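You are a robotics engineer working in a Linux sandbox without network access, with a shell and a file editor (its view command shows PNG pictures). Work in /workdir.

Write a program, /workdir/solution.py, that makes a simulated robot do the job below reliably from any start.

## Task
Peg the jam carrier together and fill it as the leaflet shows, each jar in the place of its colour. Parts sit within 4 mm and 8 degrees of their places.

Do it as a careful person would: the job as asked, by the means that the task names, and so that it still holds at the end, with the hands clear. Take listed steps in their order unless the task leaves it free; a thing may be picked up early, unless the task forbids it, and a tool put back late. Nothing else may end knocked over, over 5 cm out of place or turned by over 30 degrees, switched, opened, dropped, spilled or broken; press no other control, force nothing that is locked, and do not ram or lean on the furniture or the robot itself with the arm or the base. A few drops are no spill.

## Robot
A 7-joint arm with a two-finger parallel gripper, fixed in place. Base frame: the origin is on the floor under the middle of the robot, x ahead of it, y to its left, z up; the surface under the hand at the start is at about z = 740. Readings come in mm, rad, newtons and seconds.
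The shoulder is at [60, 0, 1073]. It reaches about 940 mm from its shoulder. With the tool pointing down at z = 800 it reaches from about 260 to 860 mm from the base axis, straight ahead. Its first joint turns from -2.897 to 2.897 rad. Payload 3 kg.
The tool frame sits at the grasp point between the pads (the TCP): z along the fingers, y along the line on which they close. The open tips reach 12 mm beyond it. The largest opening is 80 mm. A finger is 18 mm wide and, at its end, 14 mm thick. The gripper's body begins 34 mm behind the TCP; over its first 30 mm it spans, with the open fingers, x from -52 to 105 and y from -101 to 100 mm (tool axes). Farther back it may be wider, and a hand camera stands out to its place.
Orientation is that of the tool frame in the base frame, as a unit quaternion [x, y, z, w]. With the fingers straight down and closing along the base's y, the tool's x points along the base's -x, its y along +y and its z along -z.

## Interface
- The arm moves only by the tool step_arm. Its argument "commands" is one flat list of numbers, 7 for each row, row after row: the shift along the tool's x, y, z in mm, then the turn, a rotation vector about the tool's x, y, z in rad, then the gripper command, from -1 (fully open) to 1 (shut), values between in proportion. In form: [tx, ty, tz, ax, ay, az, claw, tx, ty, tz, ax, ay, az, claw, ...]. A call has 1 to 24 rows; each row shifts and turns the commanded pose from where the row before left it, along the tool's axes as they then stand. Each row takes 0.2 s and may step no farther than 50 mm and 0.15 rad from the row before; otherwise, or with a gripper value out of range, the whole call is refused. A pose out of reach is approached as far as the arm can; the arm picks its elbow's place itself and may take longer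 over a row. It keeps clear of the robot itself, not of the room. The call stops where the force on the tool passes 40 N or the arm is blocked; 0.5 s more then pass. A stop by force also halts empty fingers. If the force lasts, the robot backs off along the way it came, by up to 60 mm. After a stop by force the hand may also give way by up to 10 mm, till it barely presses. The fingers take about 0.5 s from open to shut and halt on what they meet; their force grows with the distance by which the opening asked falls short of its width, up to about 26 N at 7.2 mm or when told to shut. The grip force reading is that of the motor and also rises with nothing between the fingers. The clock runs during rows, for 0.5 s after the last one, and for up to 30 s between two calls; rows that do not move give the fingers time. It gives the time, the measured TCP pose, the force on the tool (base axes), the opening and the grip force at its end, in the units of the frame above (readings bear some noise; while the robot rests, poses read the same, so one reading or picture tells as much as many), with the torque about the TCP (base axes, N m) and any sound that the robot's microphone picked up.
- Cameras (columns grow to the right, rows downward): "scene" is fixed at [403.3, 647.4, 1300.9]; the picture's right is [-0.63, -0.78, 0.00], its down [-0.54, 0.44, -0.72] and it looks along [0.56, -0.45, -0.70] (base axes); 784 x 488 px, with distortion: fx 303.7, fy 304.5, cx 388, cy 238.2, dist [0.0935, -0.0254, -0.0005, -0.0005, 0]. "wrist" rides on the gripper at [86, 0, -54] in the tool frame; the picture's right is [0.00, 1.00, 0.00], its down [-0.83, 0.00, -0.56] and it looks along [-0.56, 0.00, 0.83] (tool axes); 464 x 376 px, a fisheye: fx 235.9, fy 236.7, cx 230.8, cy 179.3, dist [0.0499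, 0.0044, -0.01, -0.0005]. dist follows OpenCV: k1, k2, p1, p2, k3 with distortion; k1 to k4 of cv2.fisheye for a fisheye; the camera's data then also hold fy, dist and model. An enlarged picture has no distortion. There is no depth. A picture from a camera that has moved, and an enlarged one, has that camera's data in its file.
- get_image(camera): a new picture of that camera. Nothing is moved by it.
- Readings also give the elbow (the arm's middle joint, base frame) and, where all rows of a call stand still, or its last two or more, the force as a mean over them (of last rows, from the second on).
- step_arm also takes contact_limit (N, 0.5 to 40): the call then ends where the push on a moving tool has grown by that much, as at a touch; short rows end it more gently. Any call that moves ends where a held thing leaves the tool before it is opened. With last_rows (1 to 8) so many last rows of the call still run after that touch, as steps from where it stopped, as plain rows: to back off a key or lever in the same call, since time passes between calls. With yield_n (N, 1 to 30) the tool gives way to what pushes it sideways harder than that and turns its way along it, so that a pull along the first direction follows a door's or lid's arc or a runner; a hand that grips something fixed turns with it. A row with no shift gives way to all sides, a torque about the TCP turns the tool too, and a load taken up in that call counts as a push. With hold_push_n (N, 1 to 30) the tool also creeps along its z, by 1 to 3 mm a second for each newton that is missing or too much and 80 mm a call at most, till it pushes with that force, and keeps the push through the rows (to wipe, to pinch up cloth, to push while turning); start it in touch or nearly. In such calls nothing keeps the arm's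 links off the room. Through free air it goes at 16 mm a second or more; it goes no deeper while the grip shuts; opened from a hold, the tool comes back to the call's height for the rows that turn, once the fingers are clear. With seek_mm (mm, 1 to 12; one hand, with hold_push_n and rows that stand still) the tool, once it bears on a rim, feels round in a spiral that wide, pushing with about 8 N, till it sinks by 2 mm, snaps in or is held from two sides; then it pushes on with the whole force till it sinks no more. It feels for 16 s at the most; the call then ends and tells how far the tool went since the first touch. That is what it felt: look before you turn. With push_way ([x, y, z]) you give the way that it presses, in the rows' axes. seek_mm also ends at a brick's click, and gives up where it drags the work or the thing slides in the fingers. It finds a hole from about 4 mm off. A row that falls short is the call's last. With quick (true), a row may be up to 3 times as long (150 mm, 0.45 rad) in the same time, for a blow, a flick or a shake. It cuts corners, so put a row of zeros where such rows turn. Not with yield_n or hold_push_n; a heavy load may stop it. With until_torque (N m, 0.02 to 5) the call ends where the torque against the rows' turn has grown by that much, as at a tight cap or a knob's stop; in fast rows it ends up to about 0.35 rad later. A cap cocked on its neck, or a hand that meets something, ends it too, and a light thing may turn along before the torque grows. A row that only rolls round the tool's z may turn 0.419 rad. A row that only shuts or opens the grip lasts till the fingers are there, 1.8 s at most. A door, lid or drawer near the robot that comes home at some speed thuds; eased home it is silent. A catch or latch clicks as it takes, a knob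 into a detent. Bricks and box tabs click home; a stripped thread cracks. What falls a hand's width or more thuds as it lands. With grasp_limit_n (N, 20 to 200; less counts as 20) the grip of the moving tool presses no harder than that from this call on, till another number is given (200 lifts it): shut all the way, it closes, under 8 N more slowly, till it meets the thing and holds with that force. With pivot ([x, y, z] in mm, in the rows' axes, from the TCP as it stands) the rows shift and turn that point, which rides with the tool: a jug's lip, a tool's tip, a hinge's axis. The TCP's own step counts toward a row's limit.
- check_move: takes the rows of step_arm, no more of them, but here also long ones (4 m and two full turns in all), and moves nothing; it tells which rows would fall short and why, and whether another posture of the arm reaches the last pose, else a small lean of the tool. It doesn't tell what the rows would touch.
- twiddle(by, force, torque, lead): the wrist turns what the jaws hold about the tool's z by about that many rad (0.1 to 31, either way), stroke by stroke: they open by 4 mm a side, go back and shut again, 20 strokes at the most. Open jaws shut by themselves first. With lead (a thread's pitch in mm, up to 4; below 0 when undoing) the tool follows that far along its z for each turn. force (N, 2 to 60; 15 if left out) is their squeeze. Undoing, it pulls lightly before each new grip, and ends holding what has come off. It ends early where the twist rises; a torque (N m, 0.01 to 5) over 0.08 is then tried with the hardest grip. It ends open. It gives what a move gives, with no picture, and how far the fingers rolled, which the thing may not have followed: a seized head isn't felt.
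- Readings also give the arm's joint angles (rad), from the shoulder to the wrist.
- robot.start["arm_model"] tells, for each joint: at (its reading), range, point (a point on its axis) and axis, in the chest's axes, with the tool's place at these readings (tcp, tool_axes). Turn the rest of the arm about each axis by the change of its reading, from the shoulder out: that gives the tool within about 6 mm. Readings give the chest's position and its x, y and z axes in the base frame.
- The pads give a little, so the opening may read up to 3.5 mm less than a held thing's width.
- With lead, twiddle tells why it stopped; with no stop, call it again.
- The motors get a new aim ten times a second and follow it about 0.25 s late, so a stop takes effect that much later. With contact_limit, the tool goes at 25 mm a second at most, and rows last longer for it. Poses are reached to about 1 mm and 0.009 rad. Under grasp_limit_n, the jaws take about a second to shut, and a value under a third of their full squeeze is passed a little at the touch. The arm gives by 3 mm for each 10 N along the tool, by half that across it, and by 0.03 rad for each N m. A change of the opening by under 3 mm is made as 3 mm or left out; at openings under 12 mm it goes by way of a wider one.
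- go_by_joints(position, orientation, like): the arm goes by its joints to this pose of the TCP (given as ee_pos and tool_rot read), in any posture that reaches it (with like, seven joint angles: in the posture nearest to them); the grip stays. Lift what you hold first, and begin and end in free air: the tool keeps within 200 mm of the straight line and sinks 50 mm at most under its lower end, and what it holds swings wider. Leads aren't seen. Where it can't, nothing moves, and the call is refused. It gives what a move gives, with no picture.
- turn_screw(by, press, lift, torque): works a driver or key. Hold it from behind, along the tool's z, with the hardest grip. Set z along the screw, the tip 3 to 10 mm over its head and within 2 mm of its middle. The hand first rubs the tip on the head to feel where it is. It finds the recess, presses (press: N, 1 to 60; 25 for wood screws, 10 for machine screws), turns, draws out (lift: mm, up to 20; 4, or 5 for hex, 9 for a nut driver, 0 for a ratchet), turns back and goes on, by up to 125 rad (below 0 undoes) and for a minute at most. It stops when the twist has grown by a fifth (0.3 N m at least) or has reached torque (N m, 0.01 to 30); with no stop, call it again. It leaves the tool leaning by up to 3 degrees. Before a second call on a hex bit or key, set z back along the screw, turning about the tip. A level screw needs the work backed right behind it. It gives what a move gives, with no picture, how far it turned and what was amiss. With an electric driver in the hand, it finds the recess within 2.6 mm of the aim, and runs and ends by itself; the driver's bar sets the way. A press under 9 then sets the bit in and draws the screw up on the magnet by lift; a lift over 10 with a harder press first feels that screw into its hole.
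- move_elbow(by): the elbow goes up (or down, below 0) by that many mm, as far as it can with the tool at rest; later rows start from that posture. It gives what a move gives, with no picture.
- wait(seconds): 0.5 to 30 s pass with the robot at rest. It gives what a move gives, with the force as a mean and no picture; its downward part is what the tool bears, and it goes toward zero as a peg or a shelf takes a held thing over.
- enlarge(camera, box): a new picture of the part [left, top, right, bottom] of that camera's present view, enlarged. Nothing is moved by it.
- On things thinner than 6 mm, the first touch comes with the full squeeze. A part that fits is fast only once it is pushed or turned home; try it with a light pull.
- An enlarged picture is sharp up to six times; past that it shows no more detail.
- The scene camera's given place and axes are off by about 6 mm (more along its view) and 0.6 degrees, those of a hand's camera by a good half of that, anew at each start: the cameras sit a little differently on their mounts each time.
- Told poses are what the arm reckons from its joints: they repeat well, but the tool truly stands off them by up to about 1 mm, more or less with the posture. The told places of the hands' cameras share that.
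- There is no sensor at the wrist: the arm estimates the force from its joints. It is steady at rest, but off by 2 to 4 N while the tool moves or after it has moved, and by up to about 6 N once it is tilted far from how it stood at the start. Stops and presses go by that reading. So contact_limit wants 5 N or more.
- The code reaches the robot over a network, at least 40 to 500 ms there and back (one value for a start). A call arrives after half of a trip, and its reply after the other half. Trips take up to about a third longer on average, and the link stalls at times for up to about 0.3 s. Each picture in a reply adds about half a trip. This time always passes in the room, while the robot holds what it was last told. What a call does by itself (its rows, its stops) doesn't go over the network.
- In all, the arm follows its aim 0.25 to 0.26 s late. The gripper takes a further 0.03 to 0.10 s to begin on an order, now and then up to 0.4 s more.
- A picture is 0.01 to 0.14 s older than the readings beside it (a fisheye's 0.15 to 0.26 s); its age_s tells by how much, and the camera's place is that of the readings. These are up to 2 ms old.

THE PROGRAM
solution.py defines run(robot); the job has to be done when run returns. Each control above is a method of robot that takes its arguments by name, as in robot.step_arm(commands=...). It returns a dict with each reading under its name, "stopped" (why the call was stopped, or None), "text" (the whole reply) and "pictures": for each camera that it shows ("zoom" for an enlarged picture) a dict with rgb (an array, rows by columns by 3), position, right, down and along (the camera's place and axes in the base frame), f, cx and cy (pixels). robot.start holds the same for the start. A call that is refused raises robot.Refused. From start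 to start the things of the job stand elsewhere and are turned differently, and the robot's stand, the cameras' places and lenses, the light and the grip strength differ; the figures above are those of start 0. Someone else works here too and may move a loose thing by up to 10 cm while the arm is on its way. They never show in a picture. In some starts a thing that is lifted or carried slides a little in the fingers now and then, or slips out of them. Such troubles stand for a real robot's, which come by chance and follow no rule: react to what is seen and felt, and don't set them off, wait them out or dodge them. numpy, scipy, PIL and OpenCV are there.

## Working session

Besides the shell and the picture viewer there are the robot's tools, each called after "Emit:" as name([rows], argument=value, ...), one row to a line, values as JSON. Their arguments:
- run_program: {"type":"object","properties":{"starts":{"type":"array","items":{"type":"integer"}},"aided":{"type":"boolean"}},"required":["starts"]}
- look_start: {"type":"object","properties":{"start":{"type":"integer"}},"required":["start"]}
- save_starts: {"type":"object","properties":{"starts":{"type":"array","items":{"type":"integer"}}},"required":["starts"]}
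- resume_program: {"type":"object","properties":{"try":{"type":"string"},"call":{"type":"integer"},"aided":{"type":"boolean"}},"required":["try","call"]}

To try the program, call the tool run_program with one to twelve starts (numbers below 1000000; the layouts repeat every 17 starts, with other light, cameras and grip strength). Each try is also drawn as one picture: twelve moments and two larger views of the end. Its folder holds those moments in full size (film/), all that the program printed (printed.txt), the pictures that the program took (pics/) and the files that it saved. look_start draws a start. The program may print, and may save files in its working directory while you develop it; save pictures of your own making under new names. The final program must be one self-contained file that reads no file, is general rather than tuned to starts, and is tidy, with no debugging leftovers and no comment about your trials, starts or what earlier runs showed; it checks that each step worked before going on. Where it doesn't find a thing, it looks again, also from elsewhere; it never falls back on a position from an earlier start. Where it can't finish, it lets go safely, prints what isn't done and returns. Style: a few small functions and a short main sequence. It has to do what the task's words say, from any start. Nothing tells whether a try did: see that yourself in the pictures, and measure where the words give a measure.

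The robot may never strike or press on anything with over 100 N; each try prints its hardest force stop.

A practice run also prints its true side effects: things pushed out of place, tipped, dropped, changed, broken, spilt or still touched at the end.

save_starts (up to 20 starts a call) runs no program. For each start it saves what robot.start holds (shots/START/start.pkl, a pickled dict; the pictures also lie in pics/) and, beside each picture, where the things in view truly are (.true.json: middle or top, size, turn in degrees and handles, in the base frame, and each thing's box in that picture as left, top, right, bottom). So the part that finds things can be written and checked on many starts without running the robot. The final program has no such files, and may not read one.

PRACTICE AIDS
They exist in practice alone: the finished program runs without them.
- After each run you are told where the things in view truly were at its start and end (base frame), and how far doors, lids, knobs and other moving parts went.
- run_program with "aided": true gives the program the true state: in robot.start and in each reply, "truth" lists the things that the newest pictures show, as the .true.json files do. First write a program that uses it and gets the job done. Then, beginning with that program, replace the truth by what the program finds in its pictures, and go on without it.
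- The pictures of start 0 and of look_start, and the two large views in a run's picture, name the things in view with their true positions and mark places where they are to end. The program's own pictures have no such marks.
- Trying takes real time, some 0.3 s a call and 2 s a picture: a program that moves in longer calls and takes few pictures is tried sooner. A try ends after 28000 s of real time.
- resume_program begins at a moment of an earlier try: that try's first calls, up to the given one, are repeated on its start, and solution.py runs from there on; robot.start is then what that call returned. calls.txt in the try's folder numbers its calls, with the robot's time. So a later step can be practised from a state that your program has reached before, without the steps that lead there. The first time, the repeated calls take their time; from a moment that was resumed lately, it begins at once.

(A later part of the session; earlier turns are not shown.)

```bash
cd /workdir/dev; cat p1_geom.py p2_view.py
```

```text
"""Pegs the jam carrier together and fills it, in the order of the leaflet.

Parts are found and measured by fitting their edges in pictures of the wrist camera.
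Lengths are in mm, angles in rad; a pose is a 4 x 4 matrix in the base frame.
"""
from collections import namedtuple
from contextlib import suppress
from itertools import islice, product
from types import SimpleNamespace

import cv2
import numpy as np
from scipy.ndimage import gaussian_filter1d
from scipy.spatial import ConvexHull, KDTree
from scipy.spatial.transform import Rotation

TABLE = 740.0
X, Y, Z = np.eye(3)
rad = np.radians
inv = np.linalg.inv
norm = np.linalg.norm


# ---------------------------------------------------------------- poses

def pose(place=(0, 0, 0), axes=np.eye(3)):
    matrix = np.eye(4)
    matrix[:3, :3], matrix[:3, 3] = axes, place
    return matrix


def shift(x=0.0, y=0.0, z=0.0):
    return pose((x, y, z))


def turn(vector):
    return pose(axes=Rotation.from_rotvec(vector).as_matrix())


DOWN = pose(axes=np.diag([-1.0, 1.0, -1.0]))
QUARTER = turn(Z * np.pi / 2)


def on_table(x, y, yaw=0.0):
    return shift(x, y, TABLE) @ turn(Z * yaw)


def spins(count):
    return [turn(Z * 2 * np.pi * k / count) for k in range(count)]


def apply(matrix, points):
    return np.asarray(points, float) @ matrix[:3, :3].T + matrix[:3, 3]


def unit(vectors):
    return vectors / (norm(vectors, axis=-1, keepdims=True) + 1e-12)


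def rotvec(matrix):
    return Rotation.from_matrix(matrix[:3, :3]).as_rotvec()


def wrap(angle):
    return (angle + np.pi) % (2 * np.pi) - np.pi


def bearing(vector):
    return np.arctan2(vector[1], vector[0])


def heading(angle):
    return np.array([np.cos(angle), np.sin(angle), 0.0])


def blend(a, b, share):
    """The pose that lies that share of the way from a to b."""
    axes = (a @ turn(rotvec(inv(a) @ b) * share))[:3, :3]
    return pose(a[:3, 3] + (b - a)[:3, 3] * share, axes)


# ---------------------------------------------------------------- shapes

def loft(axis, start, first, end, second):
    """A convex piece between two rectangles (low, high, low, high) that lie across an axis."""
    return np.array([np.insert([rect[i], rect[j]], axis, level)
                     for level, rect in ((start, np.float64(first)), (end, np.float64(second)))
                     for i, j in ((0, 2), (1, 2), (1, 3), (0, 3))])


def box(x0, x1, y0, y1, z0, z1):
    return loft(2, z0, (x0, x1, y0, y1), z1, (x0, x1, y0, y1))


def mirrored(pieces, axis):
    return pieces + [piece * (1 - 2 * np.eye(3)[axis]) for piece in pieces]


def tongue(start, y, half, z):
    """A chamfered tenon with a peg hole, as on the trough and at the ends of the handle."""
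    low, high, top = y - half, y + half, z + 12
    return [box(start, 114.5, low, high, z, top), box(130.5, 142.5, low, high, z, top),
            box(114.5, 130.5, low, y - 4.5, z, top), box(114.5, 130.5, y + 4.5, high, z, top),
            loft(0, 142.5, (low, high, z, top), 146, (low + 2, high - 2, z + 1.8, top - 1.8))]


class Shape:
    """A union of convex pieces, with points along its edges and over its faces."""
    EDGES = ((0, 1), (1, 2), (2, 3), (3, 0), (4, 5), (5, 6), (6, 7), (7, 4),
             (0, 4), (1, 5), (2, 6), (3, 7))
    FACES = np.array([(0, 1, 2, 3), (4, 5, 6, 7), (0, 1, 5, 4), (1, 2, 6, 5), (2, 3, 7, 6), (3, 0, 4, 7)])

    def __init__(self, pieces, step=3.0, mesh=5.0, samples=None):
        self.pieces = np.array(pieces)
        self.corners = self.pieces.reshape(-1, 3)
        self.bounds = np.array([self.corners.min(0), self.corners.max(0)])
        self.middle = self.bounds.mean(0)
        self.radius = norm(self.corners - self.middle, axis=1).max()
        faces = self.pieces[:, self.FACES]
        normals = unit(np.cross(faces[:, :, 2] - faces[:, :, 0], faces[:, :, 3] - faces[:, :, 1]))
        outward = faces.mean(2) - self.pieces.mean(1)[:, None]
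        self.normals = normals * np.sign((normals * outward).sum(-1))[..., None]
        self.offsets = (self.normals * faces.mean(2)).sum(-1)
        self.points, self.tangents, self.skin = samples or (*self.edge_points(step), self.face_points(mesh))

    def edge_points(self, step):
        points, tangents = [], []
        for piece, (i, j) in product(self.pieces, self.EDGES):
            length = norm(piece[j] - piece[i])
            count = int(min(length, 20 + length / 3) / step + 0.4)
            points += [piece[i] + (piece[j] - piece[i]) * (k + 0.5) / count for k in range(count)]
            tangents += [unit(piece[j] - piece[i])] * count
        points, tangents = np.array(points), np.array(tangents)
        across = unit(np.cross(tangents, (0.31, 0.57, 0.76)))
        angles = (np.arange(24)[:, None, None] + 0.37) * np.pi / 12
        ring = points + 0.2 * (across * np.cos(angles) + np.cross(tangents, across) * np.sin(angles))
        solid = (self.depth(ring) < 0).sum(0)
        real = (solid != 12) & (solid < 23)
        return points[real], tangents[real]

    def face_points(self, mesh):
        points = []
        for a, b, c, d in self.pieces[:, self.FACES].reshape(-1, 4, 3):
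            u = np.linspace(0, 1, int(norm(b - a) / mesh) + 2)[:, None, None]
            v = np.linspace(0, 1, int(norm(d - a) / mesh) + 2)[None, :, None]
            points += list(((a + (b - a) * u) * (1 - v) + (d + (c - d) * u) * v).reshape(-1, 3))
        points = np.array(points)[self.depth(np.array(points)) > -1]
        return points[np.unique(np.round(points / (0.6 * mesh)), axis=0, return_index=True)[1]]

    def edges(self, eye):
        """The points that may show as edges from an eye, and their directions."""
        return self.points, self.tangents

    def heights(self, points):
        flat = points @ self.normals.reshape(-1, 3).T
        return flat.reshape(points.shape[:-1] + self.offsets.shape) - self.offsets

    def depth(self, points):
        """How far, at least, points lie outside the shape; below zero inside."""
        return self.heights(points).max(-1).min(-1)

    def hides(self, points, eye):
        """Whether the shape lies between each point and the eye."""
        near = self.heights(points) + 0.05
        slope = self.heights(eye) + 0.05 - near
        cut = -near / np.where(abs(slope) < 1e-9, 1e-9, slope)
        enter = np.where(slope <= -1e-9, cut, 0).max(-1)
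        leave = np.where(slope > -1e-9, cut, 1).min(-1)
        return (np.maximum(enter, 0) < np.minimum(leave, 1)).any(-1)


def joined(members):
    """One shape made of several (shape, pose) pairs."""
    pieces, *samples = map(np.concatenate, zip(*[
        (apply(place, shape.pieces), apply(place, shape.points), shape.tangents @ place[:3, :3].T,
         apply(place, shape.skin)) for shape, place in members]))
    return Shape(pieces, samples=samples)


def trough_shape():
    quarter = tongue(102, 45, 13, 12) + [box(38.6, 102, 67, 71, 24, 60)]
    side = mirrored(quarter, 0) + [box(-102, 102, 71, 77, 0, 60), box(-31.4, 31.4, 67, 71, 24, 60)]
    return Shape(mirrored(side, 1) + [box(-102, 102, -71, 71, 12, 24)])


def board_shape():
    strips = [(-77, 77, 0, 11.4), (-31.4, 31.4, 11.4, 24.6), (58.6, 77, 11.4, 24.6), (-77, -58.6, 11.4, 24.6),
              (-77, 77, 24.6, 60), (-21, 21, 100, 131.4), (11.6, 21, 131.4, 144.6),
              (-21, -11.6, 131.4, 144.6), (-21, 21, 144.6, 162)]
    return Shape([box(-6, 6, *strip) for strip in strips] + [loft(2, 60, (-6, 6, -40, 40), 100, (-6, 6, -21, 21))])


class Jar(Shape):
    """Eight-sided to keep clear of; round to look at, with a lid's two rims, a soft foot and straight sides."""
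    RIM = np.array([heading(angle) for angle in np.arange(96) * np.pi / 48])
    SIDE = [(27.2, z) for z in np.arange(7, 45, 2.0)] + [(25.1, z) for z in np.arange(55, 65, 2.0)]

    def __init__(self):
        super().__init__([apply(turn(Z * (k + 0.5) * np.pi / 4), box(-r, r, -0.414 * r, 0.414 * r, low, high))
                          for r, low, high in ((25, 0, 52), (22.9, 52, 65.8)) for k in range(4)])
        self.points, self.tangents = self.edges(1e4 * (X + Z))

    def edges(self, eye):
        rim, around, ring = self.RIM, np.cross(Z, self.RIM), self.RIM * 23.3 + 4.4 * Z
        outward = unit(np.cross(around, ring - eye))
        foot = ring + 4 * outward * np.sign((outward * (rim - Z)).sum(1))[:, None]
        sides = [heading(bearing(eye) + way * np.arccos(r / max(r, norm(eye[:2])))) * r + z * Z
                 for r, z in self.SIDE for way in (1, -1)]
        return (np.vstack([rim * 25 + 66 * Z, rim * 25.1 + 53.5 * Z, foot, sides]),
                np.vstack([around, around, around, [Z] * len(sides)]))


TROUGH = trough_shape()
BOARD = board_shape()
JAR = Jar()
HANDLE = Shape(mirrored(tongue(0, 0, 11, 0), 0), 2.0)
SHORT = Shape(mirrored([box(-3, 3, 3.5, 70.4, 18, 36)], 1) + [box(-3, 3, -70.4, 70.4, 0, 18)], 2.0)
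LONG = Shape(mirrored([box(-3, 3, 38.5, 101, 0, 18)], 1)
             + [box(-3, 3, -31.5, 31.5, 0, 18), box(-3, 3, -101, 101, 18, 36)], 2.0)
PEG = Shape([box(-7, 7, -7, 7, 22.4, 52.1), box(-7.2, 7.2, -3.9, 3.9, 6, 22.4),
             loft(2, 0, (-4.8, 4.8, -2.1, 2.1), 6, (-7.2, 7.2, -3.9, 3.9))], 1.5, 4.0)
TABLETOP = Shape([box(-651, 651, -358, 358, -30, 0)], 5.0, 200.0)
RACK = Shape([box(-104, 104, -110, 110, 0, 16)], 3.0, 10.0)
BLOCK = Shape([box(-62, 62, -44, 44, 0, 26)], 3.0, 8.0)
LEAFLET = Shape([loft(2, 0, (-210, 210, 0, 192), 266, (-210, 210, 152, 155))], 4.0, 14.0)
PALM = Shape([box(-21, 21, -101, 101, -105, -34)], 20.0, 20.0)
HAND = Shape([*PALM.pieces, box(-32, 32, -32, 32, -110, -84),
              box(-52, -20, -18, 18, -85, -43), box(73, 112, -16, 16, -86, -46),
              loft(0, 30, (-7, 7, -106, -90), 85, (-7, 7, -84, -68)),
              box(-46, 46, -46, 90, -135, -105), box(-56, 56, -56, 56, -290, -135)], 20.0, 20.0)
FINGER = Shape([box(-9, 9, 0, 14, -10, 11), loft(2, -10, (-10, 10, 3, 16), -22, (-10.5, 10.5, 12, 27)),
                box(-10.5, 10.5, 12, 27, -34, -22)], 3.0, 20.0)


def hand_parts(tool, opening):
    """The shapes and poses of the gripper's body and fingers."""
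    return [(HAND, tool)] + [(FINGER, tool @ turn(Z * side) @ shift(y=opening / 2)) for side in (0, np.pi)]


# ---------------------------------------------------------------- parts and the leaflet's steps

def pinch(x, z, lean=0, flip=0):
    """A grip that closes along y, the hand leaning toward +x; unflipped, its camera is toward -x."""
    return shift(x, 0, z) @ turn(Y * rad(lean)) @ DOWN @ turn(Z * np.pi * flip)


def edge_pinch(half, z, lean, flip=0):
    """A leaning pinch whose fingers end just short of the far face of a part so thick."""
    return pinch(9 * np.cos(rad(lean)) + 11 * np.sin(rad(lean)) - half + 1.3, z, lean, flip)


def low_pinch(x, floor, lean, flip=0):
    """A leaning pinch whose fingers end just above a level."""
    return pinch(x, floor + 9 * np.sin(rad(lean)) + 11 * np.cos(rad(lean)) + 1.5, lean, flip)


def tipped(shape, axis):
    """How a shape lies on the table after a quarter turn about one of its level axes."""
    over = turn(axis * np.pi / 2)
    return shift(*-apply(over, shape.middle)[:2], -apply(over, shape.corners)[:, 2].min()) @ over


def righting_grips(half):
    """Grips by which a divider that lies flat is stood on its end, and from there on its foot."""
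    flat = pose((0, 0, 18), np.column_stack([Y, Z, X]))
    return ([Grip(flat @ low_pinch(half - 20, -3, lean, flip), 36, 4) for lean, flip in product((0, 25, 35), FLIPS)]
            + [Grip(QUARTER @ pinch(half - 16, 25, 45), 6, 4)])


def around(size, first=X, second=Y):
    return [shift(*size * way) for way in (first, -first, second, -second)]


Grip = namedtuple("Grip", "pose width cost")
GAPE = 13.0
FLIPS = (0, 1)


class Kind:
    """What a sort of thing looks like and how it is handled.

    Turns leave it looking the same; rests are its ways to lie on the table, the handiest first;
    the route is the poses, relative to its seat, through which it goes in;
    probes are the small offsets with which it feels for an opening that it has missed;
    play is how far, along each axis, it can lie off its seat.
    """

    def __init__(self, name, shape, turns=2, tips=(), grips=(), route=(), probes=(), play=(0.5, 0.5, 8)):
        self.name, self.shape, self.grips = name, shape, grips
        self.route, self.probes, self.play = [*route, pose()], probes, np.array(play)
        self.turns, self.rests = spins(turns), [pose()] + [tipped(shape, axis) for axis in tips]


TROUGHS = Kind(
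    "trough", TROUGH, turns=1,
    grips=[Grip(shift(y=y) @ pinch(0, 40, 0, flip), 10, 0) for y, flip in product((-72, 72), FLIPS)])
BOARDS = Kind(
    "end board", BOARD, tips=[Y],
    grips=[Grip(pinch(0, 151), 42, 0), Grip(edge_pinch(6, 148, 45, 1), 42, 4), Grip(edge_pinch(6, 148, 68), 42, 5),
           Grip(edge_pinch(6, 112, 90), 42, 6)],
    route=[shift(48, 0, 176), shift(48, 0, 0.4), shift(30, 0, 0.4)], probes=around(2, Y, Z)[:3], play=(8, 0.5, 0.5))
PEGS = Kind(
    "peg", PEG, tips=[X, Y],
    grips=[Grip(spin @ edge_pinch(7.3, 44, lean, flip), 14.6, lean / 40 + 0.4 * (1 - flip))
           for spin in spins(4)[:2] for lean, flip in [*product((0, 20, 30, 41, 90), FLIPS), (55, 0), (68, 0)]]
    + [Grip(spin @ pinch(0, 42, lean), 20, 3) for spin, lean in product(spins(8)[1:4:2], (20, 35, 50))],
    route=[shift(20, 0, 90), shift(20, 0, 26), shift(0.5, 0, 25), shift(z=13)], probes=around(2.2))
SHORTS = Kind(
    "short divider", SHORT, tips=[X, Y],
    grips=[Grip(QUARTER @ pinch(53, 29, 0, flip), 6, flip / 2) for flip in FLIPS] + righting_grips(70.4),
    route=[shift(z=150), shift(z=39), shift(z=24)], probes=around(1))
LONGS = Kind(
    "long divider", LONG, tips=[X, Y], grips=[Grip(QUARTER @ pinch(22, 29), 6, 0)] + righting_grips(101),
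    route=[shift(z=150) @ turn(Z * 0.5), shift(z=41) @ turn(Z * 0.4), shift(z=39), shift(z=20), shift(z=8)],
    probes=around(1))
JARS = Kind(
    "jar", JAR, turns=24, tips=[Y],
    grips=[Grip(pinch(0, 57, lean), 54, abs(lean) / 15) for lean in (0, 15, -15, 30, -30, 45, -45, 60)]
    + [Grip(shift(8) @ pinch(0, 30, 90, flip), 54, 5) for flip in FLIPS],
    route=[shift(z=100), shift(z=40)], probes=around(3.5), play=(8, 8, 0.5))
HANDLES = Kind(
    "handle", HANDLE, tips=[X],
    grips=[Grip(low_pinch(130, 0, 7, 1), 22, 0)]
    + [Grip(low_pinch(x, 0.6, lean, flip), 22, lean / 30) for x in (70, 0)
       for lean, flip in ((0, 0), (0, 1), (15, 0), (30, 0), (45, 0))]
    + [Grip(shift(z=6) @ turn(X * -np.pi / 2) @ low_pinch(x, -7, lean), 12, 3) for x, lean in product((0, 70), (0, 25))],
    route=[shift(272, 0, 45), shift(265), shift(248), shift(140), shift(49), shift(19)], play=(8, 0.5, 0.5),
    probes=[shift(70, 0, 6) @ turn(axis / 60) @ shift(-70, 0, -6) for axis in (Y, -Y, Z, -Z, 2 * Y, -2 * Y)])
RACKS, BLOCKS, LEAFLETS = Kind("rack", RACK), Kind("peg block", BLOCK), Kind("leaflet", LEAFLET)
LOOSE = (PEGS, JARS, HANDLES)
RACKED = [(kind, shift(x, 0, 5)) for kind, x in
          ((BOARDS, -83.5), (BOARDS, -41.5), (SHORTS, 2), (SHORTS, 42), (LONGS, 82))]
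FULL_RACK = joined([(RACK, pose())] + [(kind.shape, slot) for kind, slot in RACKED])

# Each step is a kind of part, its colour, and the ways in which it may sit in the trough's frame.
ENDS = spins(2)
STEPS = ([(BOARDS, "", [end @ shift(108)]) for end in ENDS]
         + [(PEGS, "", [end @ shift(122.5, y, 2.6)]) for end in ENDS for y in (-45, 45)]
         + [(SHORTS, "", [shift(x, 0, 24) @ end for end in ENDS]) for x in (-35, 35)]
         + [(LONGS, "", [shift(z=24) @ QUARTER @ end for end in ENDS])]
         + [(JARS, colour, [shift(x, y, 24) @ spin for spin in JARS.turns])
            for colour, x in (("red", -70), ("purple", 70), ("orange", 0)) for y in (35, -35)]
         + [(HANDLES, "", [end @ shift(z=132) for end in ENDS])]
         + [(PEGS, "", [end @ shift(122.5, 0, 122.3)]) for end in ENDS])
FINISHED = joined([(TROUGH, pose())] + [(kind.shape, seats[0]) for kind, _, seats in STEPS])
FOOTING = Shape([box(-164, 164, -79, 79, 0, 60)], 50.0, 50.0)
ELBOW_ROOM = Shape([*FOOTING.pieces, box(-220, 220, -64, 64, 30, 90), box(-265, 265, -64, 64, 46, 90),
                    box(-180, 180, -148, 148, 64, 200)], 50.0, 10.0)


class Thing:
    def __init__(self, kind, place, shape=None):
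        self.kind, self.pose, self.shape = kind, place, shape or kind.shape
        self.colour, self.lost = "", False

    @property
    def middle(self):
        return apply(self.pose, self.shape.middle)


# ---------------------------------------------------------------- pictures

class View:
    """An enlarged wrist picture, with the tool's pose at the time."""

    def __init__(self, picture, tool, opening, mount):
        self.rgb = picture["rgb"]
        self.tones = np.sqrt(self.rgb.astype(np.float32) * 255)
        self.f, self.centre = picture["f"], np.array([picture["cx"], picture["cy"]])
        self.size = np.array(self.rgb.shape[1::-1])
        self.told, self.mount = told_pose(picture), mount
        self.tool, self.hand = tool, [(PALM, tool)] + hand_parts(tool, opening)[1:]

    @property
    def camera(self):
        return self.told @ self.mount.pose

    def project(self, points):
        local = apply(inv(self.camera), points)
        return self.centre + self.f * local[..., :2] / np.maximum(local[..., 2:], 1)

    def rays(self, pixels):
        flat = (np.asarray(pixels, float) - self.centre) / self.f
        return unit(np.insert(flat, 2, 1, axis=-1) @ self.camera[:3, :3].T)

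    def at_height(self, pixels, height):
        rays, eye = self.rays(pixels), self.camera[:3, 3]
        return eye + rays * (TABLE + height - eye[2]) / np.minimum(rays[..., 2:], -0.05)

    def pixel_mm(self, point):
        return apply(inv(self.camera), point)[2] / self.f

    def shows(self, points, blockers=(), border=4):
        """Which of the points lie in the picture with nothing known in front of them."""
        pixels, eye = self.project(points), self.camera[:3, 3]
        free = ((pixels > border) & (pixels < self.size - 1 - border)).all(-1)
        for shape, place in list(blockers) + self.hand:
            to_middle, ways = apply(place, shape.middle) - eye, unit(points - eye)
            near = free & (norm(np.cross(ways, to_middle), axis=1) < shape.radius)
            if near.any():
                free[near] = ~shape.hides(apply(inv(place), points[near]), apply(inv(place), eye))
        return free

    def outline(self, shape, place, blockers=(), most=5000):
        """The visible edge points of a shape, their pixels and the normals there."""
        points, tangents = shape.edges(apply(inv(place), self.camera[:3, 3]))
        thin = slice(None, None, len(points) // (2 * most) + 1)
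        points, tangents = apply(place, points[thin]), tangents[thin] @ place[:3, :3].T
        seen = self.shows(points, [(shape, place), *blockers]) & (points[:, 2] > TABLE - 3)
        points, pixels = points[seen], self.project(points[seen])
        along = self.project(points + 0.1 * tangents[seen]) - pixels
        return points, pixels, unit(along)[:, ::-1] * (1, -1)

    def sample(self, image, pixels):
        grid = np.float32(pixels).reshape(len(pixels), -1, 2)
        values = cv2.remap(image, grid, None, cv2.INTER_LINEAR, borderMode=cv2.BORDER_REPLICATE)
        return values.reshape(pixels.shape[:-1] + image.shape[2:])

    def without(self, things):
        """Which pixels show neither the hand nor any of the things."""
        free = np.ones(self.size[::-1], np.uint8)
        for shape, place in self.hand + [(thing.shape, thing.pose) for thing in things]:
            for piece in self.project(apply(place, shape.pieces)):
                cv2.fillConvexPoly(free, cv2.convexHull(np.int32(np.round(piece))), 0)
        return cv2.erode(free, np.ones((5, 5)), borderValue=0)

    def nearest_edges(self, pixels, normals, reach):
        """For each pixel: the offset along its normal to the likeliest edge, and that edge's strength."""
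        steps = np.arange(-reach - 2, reach + 2.01, 0.5)
        along = (normals[:, ::-1] * (1, -1))[:, None, None] * np.array([-2, -1, 0, 1, 2])[:, None]
        grid = pixels[:, None, None] + steps[:, None, None] * normals[:, None, None] + along
        profile = self.sample(self.tones, grid).mean(2)
        slope = 2 * norm(gaussian_filter1d(profile, 1.4, axis=1, order=1), axis=-1)
        inner = slope[:, 1:-1]
        peaks = (inner >= slope[:, :-2]) & (inner > slope[:, 2:]) & (abs(steps[1:-1]) <= reach)
        merit = peaks * np.minimum(inner, 20) * np.exp(-0.85 * (steps[1:-1] / reach) ** 2)
        best, rows = merit.argmax(1) + 1, np.arange(len(pixels))
        before, peak, after = (slope[rows, best + k] for k in (-1, 0, 1))
        fine = np.clip(0.25 * (before - after) / np.minimum(before - 2 * peak + after, -1e-6), -0.5, 0.5)
        return steps[best] + fine, peak * (merit.max(1) > 0)


def edge_maps(tones, spread):
    """For eight directions, how edge-like each pixel is across that direction (0 to 1), spread by some pixels."""
    smooth = cv2.GaussianBlur(tones, (0, 0), 0.9)
    gx, gy = cv2.Sobel(smooth, -1, 1, 0) / 8, cv2.Sobel(smooth, -1, 0, 1) / 8
    xx, xy, yy = (np.einsum("ijk,ijk->ij", a, b) for a, b in ((gx, gx), (gx, gy), (gy, gy)))
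    slopes = [np.sqrt(abs(c * c * xx + 2 * c * s * xy + s * s * yy))
              for c, s, _ in np.float32([heading(k * np.pi / 8) for k in range(8)])]
    levels = [np.maximum(0, slopes[k] - 1.5 * slopes[k - 4]) ** 2 for k in range(8)]
    return np.array([cv2.dilate(cv2.GaussianBlur(level / (level + 12), (0, 0), 0.7), np.ones((2 * spread + 1,) * 2))
                     for level in levels])


def sector(normals):
    return np.round(bearing(normals.T) * 8 / np.pi).astype(int) % 8


def told_pose(picture):
    axes = np.column_stack([picture["right"], picture["down"], picture["along"]])
    return pose(picture["position"], Rotation.from_matrix(axes).as_matrix())


def edge_planes(view, shape, place, blockers, reach, offset=0.0):
    """Pairs visible edge points with planes through the camera and the picture's edges."""
    points, pixels, normals = view.outline(shape, place, blockers)
    if len(points) < 4:
        return np.zeros((0, 3)), np.zeros((0, 3)), np.zeros(0), np.zeros(0)
    scale = view.pixel_mm(points.mean(0))
    steps, strength = view.nearest_edges(pixels + offset, normals, max(1.5, reach / scale))
    found = pixels + offset + normals * steps[:, None]
    planes = unit(np.cross(view.rays(found), view.rays(found + normals[:, ::-1] * (1, -1))))
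    misses = ((points - view.camera[:3, 3]) * planes).sum(1)
    return points, planes, misses, np.clip((strength - 2) / 6, 0, 1)


def levers(points, planes, frame):
    """How the misses change as the points shift along, and turn about, the axes of a frame."""
    axes = frame[:3, :3]
    return np.hstack([planes @ axes, np.cross(points - frame[:3, 3], planes) @ axes])


def robust_step(jacobian, misses, weights, scale, spread, so_far):
    """A least-squares step that ignores outliers and keeps the total within a prior spread."""
    prior, step = (1.0 / np.asarray(spread, float)) ** 2, np.zeros(len(spread))
    for widen in (4, 2, 1, 1, 1):
        trust = weights / (1 + ((misses + jacobian @ step) / (scale * widen)) ** 2)
        weighted = jacobian.T * trust
        step = -np.linalg.solve(weighted @ jacobian + np.diag(prior), weighted @ misses + prior * so_far)
    return step


def nudge(step):
    return shift(*step[:3]) @ turn(step[3:6])


STANDING = (20, 20, 1e-3, 1e-5, 1e-5, 0.3)


def fit(shape, place, views, blockers=(), spread=STANDING, frame=None, reaches=(3, 2, 1.2, 0.8)):
    """Refines a pose; the spread tells how freely it may move in the frame's axes.

    Returns the pose and the share of its visible edges that the pictures bear out.
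    """
    frame = pose(place[:3, 3]) if frame is None else frame
    start, total = place, np.zeros(6)
    for reach in reaches:
        points, planes, misses, weights = map(np.concatenate, zip(
            *[edge_planes(view, shape, place, blockers, reach) for view in views]))
        if len(points) < 12:
            return start, 0.0
        jacobian = levers(points, planes, frame)
        step = robust_step(jacobian, misses, weights, reach / 4, spread, total)
        total += step
        place = frame @ nudge(total) @ inv(frame) @ start
    tolerance = max(0.8, 0.8 * views[0].pixel_mm(place[:3, 3]))
    return place, weights[abs(misses + jacobian @ step) < tolerance].sum() / max(len(points), 40)


def slides(radius, step, first=X, second=Y):
    """Shifts on a grid within a disc."""
    line = np.arange(-(radius // step), radius // step + 1) * step
    return np.array([a * first + b * second for a in line for b in line if np.hypot(a, b) <= radius])


def search(shape, guesses, views, moves, step, blockers=(), most=200):
    """Tries each guessed pose with each shift; returns each guess at its best shift, best first."""
    scores, counts = np.zeros((len(guesses), len(moves))), np.full(len(guesses), 10)
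    for view in views:
        maps = None
        for k, guess in enumerate(guesses):
            points, _, normals = view.outline(shape, guess, blockers, most)
            if len(points) < 8:
                continue
            if maps is None:
                maps = edge_maps(view.tones, int(np.clip(step / view.pixel_mm(points.mean(0)) / 2 + 0.3, 0, 8)))
            pixels = np.clip(view.project(points + moves[:, None]) + 0.5, 0, view.size - 1).astype(int)
            scores[k] += maps[sector(normals), pixels[..., 1], pixels[..., 0]].sum(1)
            counts[k] += len(points)
    return [shift(*moves[scores[k].argmax()]) @ guesses[k] for k in np.argsort(-scores.max(1) / counts)]


def yawed(place, angles):
    """The pose turned on the spot about the vertical, by each of the angles."""
    spot = pose(place[:3, 3])
    return [spot @ turn(Z * angle) @ inv(spot) @ place for angle in angles]


def calibrate(mount, shape, place, views):
    """Finds how the wrist camera truly sits, from pictures of one standing shape; returns that shape's pose."""
    spread, total, start = (4, 4, 4, 0.008, 0.008, 0.008) + STANDING, np.zeros(12), place
    frame, error = pose(start[:3, 3]), mount.pose
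    for slide, reach in ((16, 2), (6, 2), (0, 2), (0, 1.5), (0, 1), (0, 0.8)):
        rows = []
        for view in views:
            offset = 0.0
            if slide:
                rough = search(shape, [place], [view], slides(slide, 1.0), 1.0)[0]
                offset = view.project(apply(rough, shape.middle)) - view.project(apply(place, shape.middle))
            points, planes, misses, weights = edge_planes(view, shape, place, (), reach, offset)
            jacobian = np.hstack([-levers(points, planes, view.camera), levers(points, planes, frame)])
            rows.append((jacobian, misses, weights / 4))
        total += robust_step(*map(np.concatenate, zip(*rows)), reach / (1.5 if slide else 4), spread, total)
        mount.pose, place = error @ nudge(total[:6]), frame @ nudge(total[6:]) @ inv(frame) @ start
    return place
```

```bash
cd /workdir/dev; cat p3_arm.py p4_cell.py p5_find.py
```

```text
# ---------------------------------------------------------------- the arm

FOREARM = 64.0
SWING = 2.25  # the first joint stays this side of the camera post


class Trouble(Exception):
    """A step did not go as planned."""


def tool_pose(reading):
    return pose(reading["ee_pos"], Rotation.from_quat(reading["tool_rot"]).as_matrix())


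class Kinematics:
    """The arm's joint model, to tell beforehand which poses it reaches well."""

    def __init__(self, start):
        model = start["arm_model"]
        chest = pose(start["chest position"], np.transpose(start["chest axes"]))
        self.at, self.limits = np.array(model["at"]), np.array(model["range"]).T
        self.limits[:, 0] = np.clip(self.limits[:, 0], -SWING, SWING)
        self.points, self.axes = apply(chest, model["point"]), unit(np.array(model["axis"]) @ chest[:3, :3].T)
        self.tool, self.shoulder = tool_pose(start), self.points[0]

    def forward(self, joints):
        """Tool poses for rows of joint angles, with each joint's point and axis."""
        motion, points, axes = np.tile(np.eye(4), (len(joints), 1, 1)), [], []
        for point, axis, angles in zip(self.points, self.axes, (joints - self.at).T):
            points.append(motion[:, :3, :3] @ point + motion[:, :3, 3])
            axes.append(motion[:, :3, :3] @ axis)
            hinge = np.tile(np.eye(4), (len(joints), 1, 1))
            hinge[:, :3, :3] = Rotation.from_rotvec(angles[:, None] * axis).as_matrix()
            hinge[:, :3, 3] = point - hinge[:, :3, :3] @ point
            motion = motion @ hinge
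        return motion @ self.tool, np.stack(points, 1), np.stack(axes, 1)

    def solve(self, tools, like=None):
        """Elbow-up joint angles for tool poses, and the strain of each: 0 is easy, inf is out of reach."""
        tools = np.array(tools)
        joints = np.tile([0, 0.2, 0, 2.0, 0, 1.0, 0] if like is None else like, (len(tools), 1))
        if like is None:
            joints[:, 0] = bearing((tools[:, :3, 3] - 200 * tools[:, :3, 2] - self.shoulder).T)
            twist = np.arctan2(-tools[:, 1, 0] - tools[:, 0, 1], tools[:, 1, 1] - tools[:, 0, 0])
            middle = self.limits[:, 6].mean()
            joints[:, 6] = middle + wrap(joints[:, 0] - twist - middle)
        for _ in range(25):
            reached, points, axes = self.forward(joints)
            error = np.hstack([(tools - reached)[:, :3, 3] / 300, Rotation.from_matrix(
                tools[:, :3, :3] @ reached[:, :3, :3].transpose(0, 2, 1)).as_rotvec()])
            columns = np.concatenate([np.cross(axes, reached[:, None, :3, 3] - points) / 300, axes], -1)
            stiffness = np.diag([1, 1, 30, 1, 1, 1, 1]) * 0.002
            pull = columns @ error[..., None] - (0.004 * joints * np.eye(7)[2])[..., None]
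            step = np.linalg.solve(columns @ columns.transpose(0, 2, 1) + stiffness, pull)[..., 0]
            joints = np.clip(joints + np.clip(step, -0.4, 0.4), *self.limits)
        room = np.minimum(joints - self.limits[0], self.limits[1] - joints)
        room[:, 3] = np.minimum(room[:, 3] + 0.06, joints[:, 3] - 0.5)
        strain = (np.clip(1 - room / 0.45, 0, 1) ** 2).sum(1) + 0.1 * joints[:, 4] ** 2
        return joints, np.where((norm(error, axis=1) < 0.006) & (room.min(1) > 0.08), strain, np.inf)

    def forearm(self, joints):
        """Centres of balls, FOREARM in radius, that hold the wrist and the forearm."""
        _, points, axes = self.forward(joints)
        wrist, across, back = points[:, 5], axes[:, 5], unit(points[:, 3] - points[:, 5])
        return np.stack([wrist + side * across + along * back
                         for side, along in product((-60, 0, 60), (0, 80, 170, 260))], 1)


class Arm:
    """Moves the tool along straight lines, keeps track of its aim and takes wrist pictures."""

    def __init__(self, robot):
        self.robot, self.reading = robot, robot.start
        self.kinematics = Kinematics(robot.start)
        self.aim, self.opening = self.tool, 80.0
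        self.lens = robot.start["pictures"]["wrist"]
        self.frame = np.array(self.lens["rgb"].shape[1::-1])
        self.camera = inv(self.tool) @ told_pose(self.lens)
        self.mount = SimpleNamespace(pose=pose())

    @property
    def tool(self):
        return tool_pose(self.reading)

    @property
    def width(self):
        return self.reading["grip_width"]

    @property
    def joints(self):
        return np.array(self.reading["joint angles"])

    def follow(self, poses, pace=30.0, swing=0.12, **options):
        """Runs through poses, at most so many mm and rad a row; returns why it stopped, or None."""
        rows, here, claw = [], self.aim, 1 - self.opening / 40
        for goal in poses:
            count = int(max(norm((goal - here)[:3, 3]) / pace, norm(rotvec(inv(here) @ goal)) / swing)) + 1
            for way in [blend(here, goal, (k + 1) / count) for k in range(count)]:
                step, here = inv(here) @ way, way
                rows.append((way, [*step[:3, 3], *rotvec(step), claw]))
        for first in range(0, len(rows), 24):
            batch = rows[first:first + 24]
            self.reading = self.robot.step_arm(commands=[float(n) for _, row in batch for n in row], **options)
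            self.aim = batch[-1][0]
            if self.reading["stopped"] or norm((self.aim - self.tool)[:3, 3]) > 12:
                self.aim = self.tool
                return self.reading["stopped"] or "it fell short"
        return None

    def go(self, *poses, **options):
        stopped = self.follow(poses, **options)
        if stopped:
            raise Trouble(f"the arm stopped: {stopped}")

    def swing(self, goal, joints):
        """Goes by the joints to a pose in free air, in stages if it is far round."""
        stages = np.linspace(self.joints, joints, int(abs(joints - self.joints)[:6].max() / 0.9) + 2)[1:]
        for tool, like in zip([*self.kinematics.forward(stages)[0][:-1], goal], stages):
            quaternion = Rotation.from_matrix(tool[:3, :3]).as_quat()
            try:
                self.reading = self.robot.go_by_joints(
                    position=tool[:3, 3].tolist(), orientation=quaternion.tolist(), like=like.tolist())
            except self.robot.Refused:
                self.go(*self.kinematics.forward(np.linspace(self.joints, like, 10))[0][1:-1], tool)
            self.aim = self.tool if self.reading["stopped"] else tool
            if self.reading["stopped"]:
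                raise Trouble(f"the arm stopped: {self.reading['stopped']}")

    def jaws(self, opening, **options):
        self.opening = float(np.clip(opening, 0, 80))
        self.follow([self.aim], **options)
        return self.width

    def rest(self):
        self.reading = self.robot.wait(seconds=0.5)
        return np.array(self.reading["wrist_force"])

    def picture(self, points=None, margin=10):
        """An enlarged wrist picture that holds the points, as far as the lens allows, or the widest one."""
        self.rest()
        local = np.array([X, Y, -X, -Y]) if points is None else apply(inv(self.tool @ self.camera), points)
        angle = np.arctan2(norm(local[:, :2], axis=1), local[:, 2])[:, None]
        pixels = unit(local[:, :2]) * angle * (1 + self.lens["dist"][0] * angle ** 2) * self.lens["f"]
        pixels += (self.lens["cx"], self.lens["cy"])
        low, high = np.clip([pixels.min(0) - margin, pixels.max(0) + margin], 2, self.frame - 2)
        half = np.clip(max(high - low) / 2, 36, 170)
        middle = np.clip((low + high) / 2, half + 2, self.frame - half - 2)
        part = [int(n) for n in (*middle - half, *middle + half)]
        picture = self.robot.enlarge(camera="wrist", box=part)["pictures"]["zoom"]
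        return View(picture, self.tool, self.width, self.mount)


# ---------------------------------------------------------------- moving among the things

def gaps(shape, places, things, far=30.0):
    """For each pose of the shape and each thing: the distance between them, up to far."""
    result, backs = np.full((len(places), len(things)), far), inv(places)
    middles, low, high = places[:, :3, :3] @ shape.middle + places[:, :3, 3], *shape.bounds
    for j, thing in enumerate(things):
        points = apply(thing.pose, thing.shape.skin)
        apart = np.maximum(points.min(0) - middles, middles - points.max(0)).max(1)
        for i in np.flatnonzero(apart < shape.radius + far):
            local = apply(backs[i], points)
            near = local[((local > low - far) & (local < high + far)).all(1)]
            if len(near):
                result[i, j] = min(far, shape.depth(near).min())
        inside = thing.shape.depth(apply(inv(thing.pose), middles)) < 0
        result[inside, j] = -far
    return result


def apart(shape, a, b):
    """How far any corner of a shape is apart between two poses."""
    return norm(apply(a, shape.corners) - apply(b, shape.corners), axis=1).max()


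def above_table(shape, places):
    return (places[:, 2, :3] @ shape.corners.T).min(1) + places[:, 2, 3] - TABLE


class Cell:
    """The arm together with what is known of the things on the table."""

    def __init__(self, robot):
        self.arm = Arm(robot)
        self.things, self.seated, self.trail = [], [], []
        self.facing, self.sweeps = None, 0
        self.carrier = self.site = self.outline = None
        self.held = self.pinch = self.grip = self.origin = None
        self.latest, self.shunned = None, np.zeros(2)

    def all(self, kind):
        return [thing for thing in self.things if thing.kind is kind]

    def holds(self):
        return abs(self.arm.width - self.pinch.width) < 4

    def others(self, *leave_out):
        return [thing for thing in self.things if thing not in leave_out and not thing.lost]

    def blockers(self, *leave_out):
        if self.held:
            self.held.pose = self.arm.tool @ inv(self.grip)
        return [(thing.shape, thing.pose) for thing in self.others(*leave_out)]

    def overhang(self, points, places):
        """For each pose: how far points that it carries reach over the outline of the safe table."""
        spots = np.array([apply(place, points)[:, :2] for place in places])
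        return (spots @ self.outline[:, :2].T + self.outline[:, 2]).max((1, 2))

    def room(self, tools, joints, opening, things, far=30.0):
        """For each tool pose: how far the arm stays from each thing and, last, from the table."""
        parts = [(shape, tools @ place) for shape, place in hand_parts(pose(), opening)]
        result = np.min([np.column_stack([gaps(*part, things, far), above_table(*part)]) for part in parts], 0)
        balls = self.arm.kinematics.forearm(joints)
        for j, thing in enumerate(things):
            if balls[..., 2].min() < apply(thing.pose, thing.shape.corners)[:, 2].max() + FOREARM + far:
                reach = KDTree(apply(thing.pose, thing.shape.skin)).query(balls, distance_upper_bound=100)[0]
                result[:, j] = np.minimum(result[:, j], reach.min(1) - FOREARM)
        result[:, -1] = np.minimum(result[:, -1], balls[..., 2].min(1) - FOREARM - TABLE - 10)
        return result

    def is_clear(self, joints, margin):
        """Whether the arm and its load pass through rows of joint angles, well over the table."""
        tools, things = self.arm.kinematics.forward(joints)[0], self.others(self.held)
        if self.held:
            places = tools @ inv(self.grip)
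            if min(above_table(self.held.shape, places).min() - 55,
                   gaps(self.held.shape, places, things).min(initial=30)) < margin:
                return False
        room = self.room(tools, joints, self.arm.width, things)
        return min(room.min(), room[:, -1].min() - 55) > margin

    def travel(self, goal):
        """Goes up, across at the lowest clear height and down to a pose in free air."""
        arm, solve = self.arm, self.arm.kinematics.solve
        if apart(PALM, arm.aim, goal) < 15:
            return arm.go(goal, pace=5, contact_limit=12)
        levels = min(arm.aim[2, 3], goal[2, 3]) + np.arange(0, 400, 20)
        starts, ends = ([shift(z=max(0, level - tool[2, 3])) @ tool for level in levels] for tool in (arm.aim, goal))
        (firsts, _), (lasts, strain) = solve(starts, arm.joints), solve(ends, solve([goal])[0][0])
        for start, end, first, last in zip(*(np.array(a)[strain < np.inf] for a in (starts, ends, firsts, lasts))):
            sweep = abs(last - first) @ (700, 600, 400, 450, 250, 300, 200)
            if self.is_clear(np.linspace(first, last, int(sweep / 30) + 2), min(22, 4 + sweep / 10)):
                if start[2, 3] > arm.aim[2, 3]:
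                    arm.go(start)
                arm.swing(end, last)
                if end[2, 3] > goal[2, 3]:
                    arm.go(goal, pace=16)
                return
        raise Trouble("there is no clear way")

    def look_at(self, point, distance, headings=np.arange(12) * np.pi / 6, slants=(34, 20, 48), subject=None):
        """Brings the camera to face a point from a clear pose that is easy to reach."""
        arm = self.arm
        cameras = np.array([shift(*point) @ turn(Z * way) @ turn(Y * -rad(slant)) @ DOWN @ QUARTER
                            @ shift(z=-distance) for way, slant in product(headings, slants)])
        tools = cameras @ inv(arm.camera)
        joints, costs = arm.kinematics.solve(tools)
        costs += 0.4 * (np.arange(len(tools)) % len(slants)) + 0.15 * norm(joints - arm.joints, axis=1)
        costs[self.room(tools, joints, arm.width, self.others(self.held)).min(1) < 22] = np.inf
        if subject:
            points = apply(subject.pose, subject.shape.corners)
            for thing, k in product(self.others(self.held, subject), np.flatnonzero(costs < np.inf)):
                back = inv(thing.pose)
                costs[k] += 4 * thing.shape.hides(apply(back, points), apply(back, cameras[k, :3, 3])).mean()
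        if costs.min() == np.inf:
            raise Trouble("there is no place to look from")
        self.travel(tools[costs.argmin()])


# ---------------------------------------------------------------- finding things

class Chart:
    """Several pictures flattened onto level planes, to scan a stretch of table for shapes."""
    STEP = 4

    def __init__(self, views, centre, radius):
        self.views, line = views, np.arange(-radius, radius, self.STEP / 2, dtype=np.float32)
        self.grid = np.dstack([*np.meshgrid(centre[0] + line, centre[1] + line), np.zeros((len(line),) * 2)])
        self.flat = {}

    def flattened(self, height):
        """For each picture: the pixels on a level, with eight edge maps and a map of dark spots."""
        if height not in self.flat:
            self.flat[height] = []
            for view in self.views:
                pixels = np.float32(view.project(self.grid + (TABLE + height) * Z))
                maps = edge_maps(view.sample(view.tones, pixels), 1)[:, ::2, ::2]
                pixels = pixels[::2, ::2].copy()
                dark = cv2.GaussianBlur(view.sample(darkness(view), pixels), (0, 0), 1.0)
                self.flat[height].append((pixels, np.float16([*maps, dark])))
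        return self.flat[height]

    def layer(self, height, masks):
        total, count = 0.1, 0.4
        for view, mask, (pixels, maps) in zip(self.views, masks, self.flattened(height)):
            free = np.float32(view.sample(mask, pixels))
            total, count = total + maps * free, count + free
        return np.pad(total / count, ((0, 0), (60, 60), (60, 60)))

    def scan(self, shape, rest, known, count):
        """Scores and poses of the likeliest places for a shape that lies so, where no known thing is."""
        points, tangents = landmarks(shape, rest)
        masks = [view.without([thing for thing in known if thing.shape is not LEAFLET]) for view in self.views]
        layers = {height: self.layer(height, masks) for height in np.unique(points[:, 2])}
        size = len(self.grid) // 2
        best, angles = np.zeros((2, size, size), np.float32)
        for yaw in np.arange(0, 2 * np.pi, self.STEP / max(norm(points[:, :2], axis=1).max(), 0.1)):
            cells = np.round(apply(turn(Z * yaw), points) / self.STEP).astype(int) + 60
            maps = np.where(tangents.any(1), sector(apply(turn(Z * (yaw + np.pi / 2)), tangents)), 8)
            score = np.zeros_like(best)
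            for (x, y, _), height, k in zip(cells, points[:, 2], maps):
                score += layers[height][k, y:y + size, x:x + size] / len(points)
            angles[score > best], best = yaw, np.maximum(best, score)
        peaks = np.argwhere((best == cv2.dilate(best, np.ones((7, 7)))) & (best > 0.3))
        found = []
        for y, x in peaks[np.argsort(-best[tuple(peaks.T)])]:
            place = on_table(*self.grid[2 * y, 2 * x, :2], angles[y, x]) @ rest
            middle = apply(place, shape.middle)
            if len(found) < count and norm(middle[:2]) < 1020 and all(
                    thing.shape.depth(apply(inv(thing.pose), middle)) > 3 for thing in known):
                found.append((best[y, x], place))
        return found


def darkness(view):
    """How much darker each brown pixel is than its surroundings (0 to 1)."""
    red, green, _ = np.log(cv2.GaussianBlur(np.float32(view.rgb), (0, 0), 0.8) + 4).transpose(2, 0, 1)
    disc = cv2.getStructuringElement(cv2.MORPH_ELLIPSE, (25, 25))
    return np.clip(cv2.morphologyEx(green, cv2.MORPH_BLACKHAT, disc) / 0.7, 0, 1) * (red - green > 0.25)


def landmarks(shape, rest, most=100):
    """Points to scan for, with their edge's direction: level edges that show from above, or a peg's dark core."""
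    if shape is PEG:
        points, tangents = apply(rest, np.outer([10, 22, 34, 46], Z)), np.zeros((4, 3))
    else:
        eye = apply(inv(rest), 1e6 * Z)
        points, tangents = shape.edges(eye)
        seen = ~shape.hides(points + 0.3 * unit(eye), eye) if shape is not JAR else points[:, 2] > 60 * rest[2, 2]
        points, tangents = apply(rest, points), tangents @ rest[:3, :3].T
        keep = np.flatnonzero(seen & (abs(tangents[:, 2]) < 0.6) & (points[:, 2] > (20 if shape is JAR else 4)))
        keep = keep[::len(keep) // most + 1]
        points, tangents = points[keep], tangents[keep]
    points[:, 2] = np.round(points[:, 2] / 6) * 6
    return points, tangents
```

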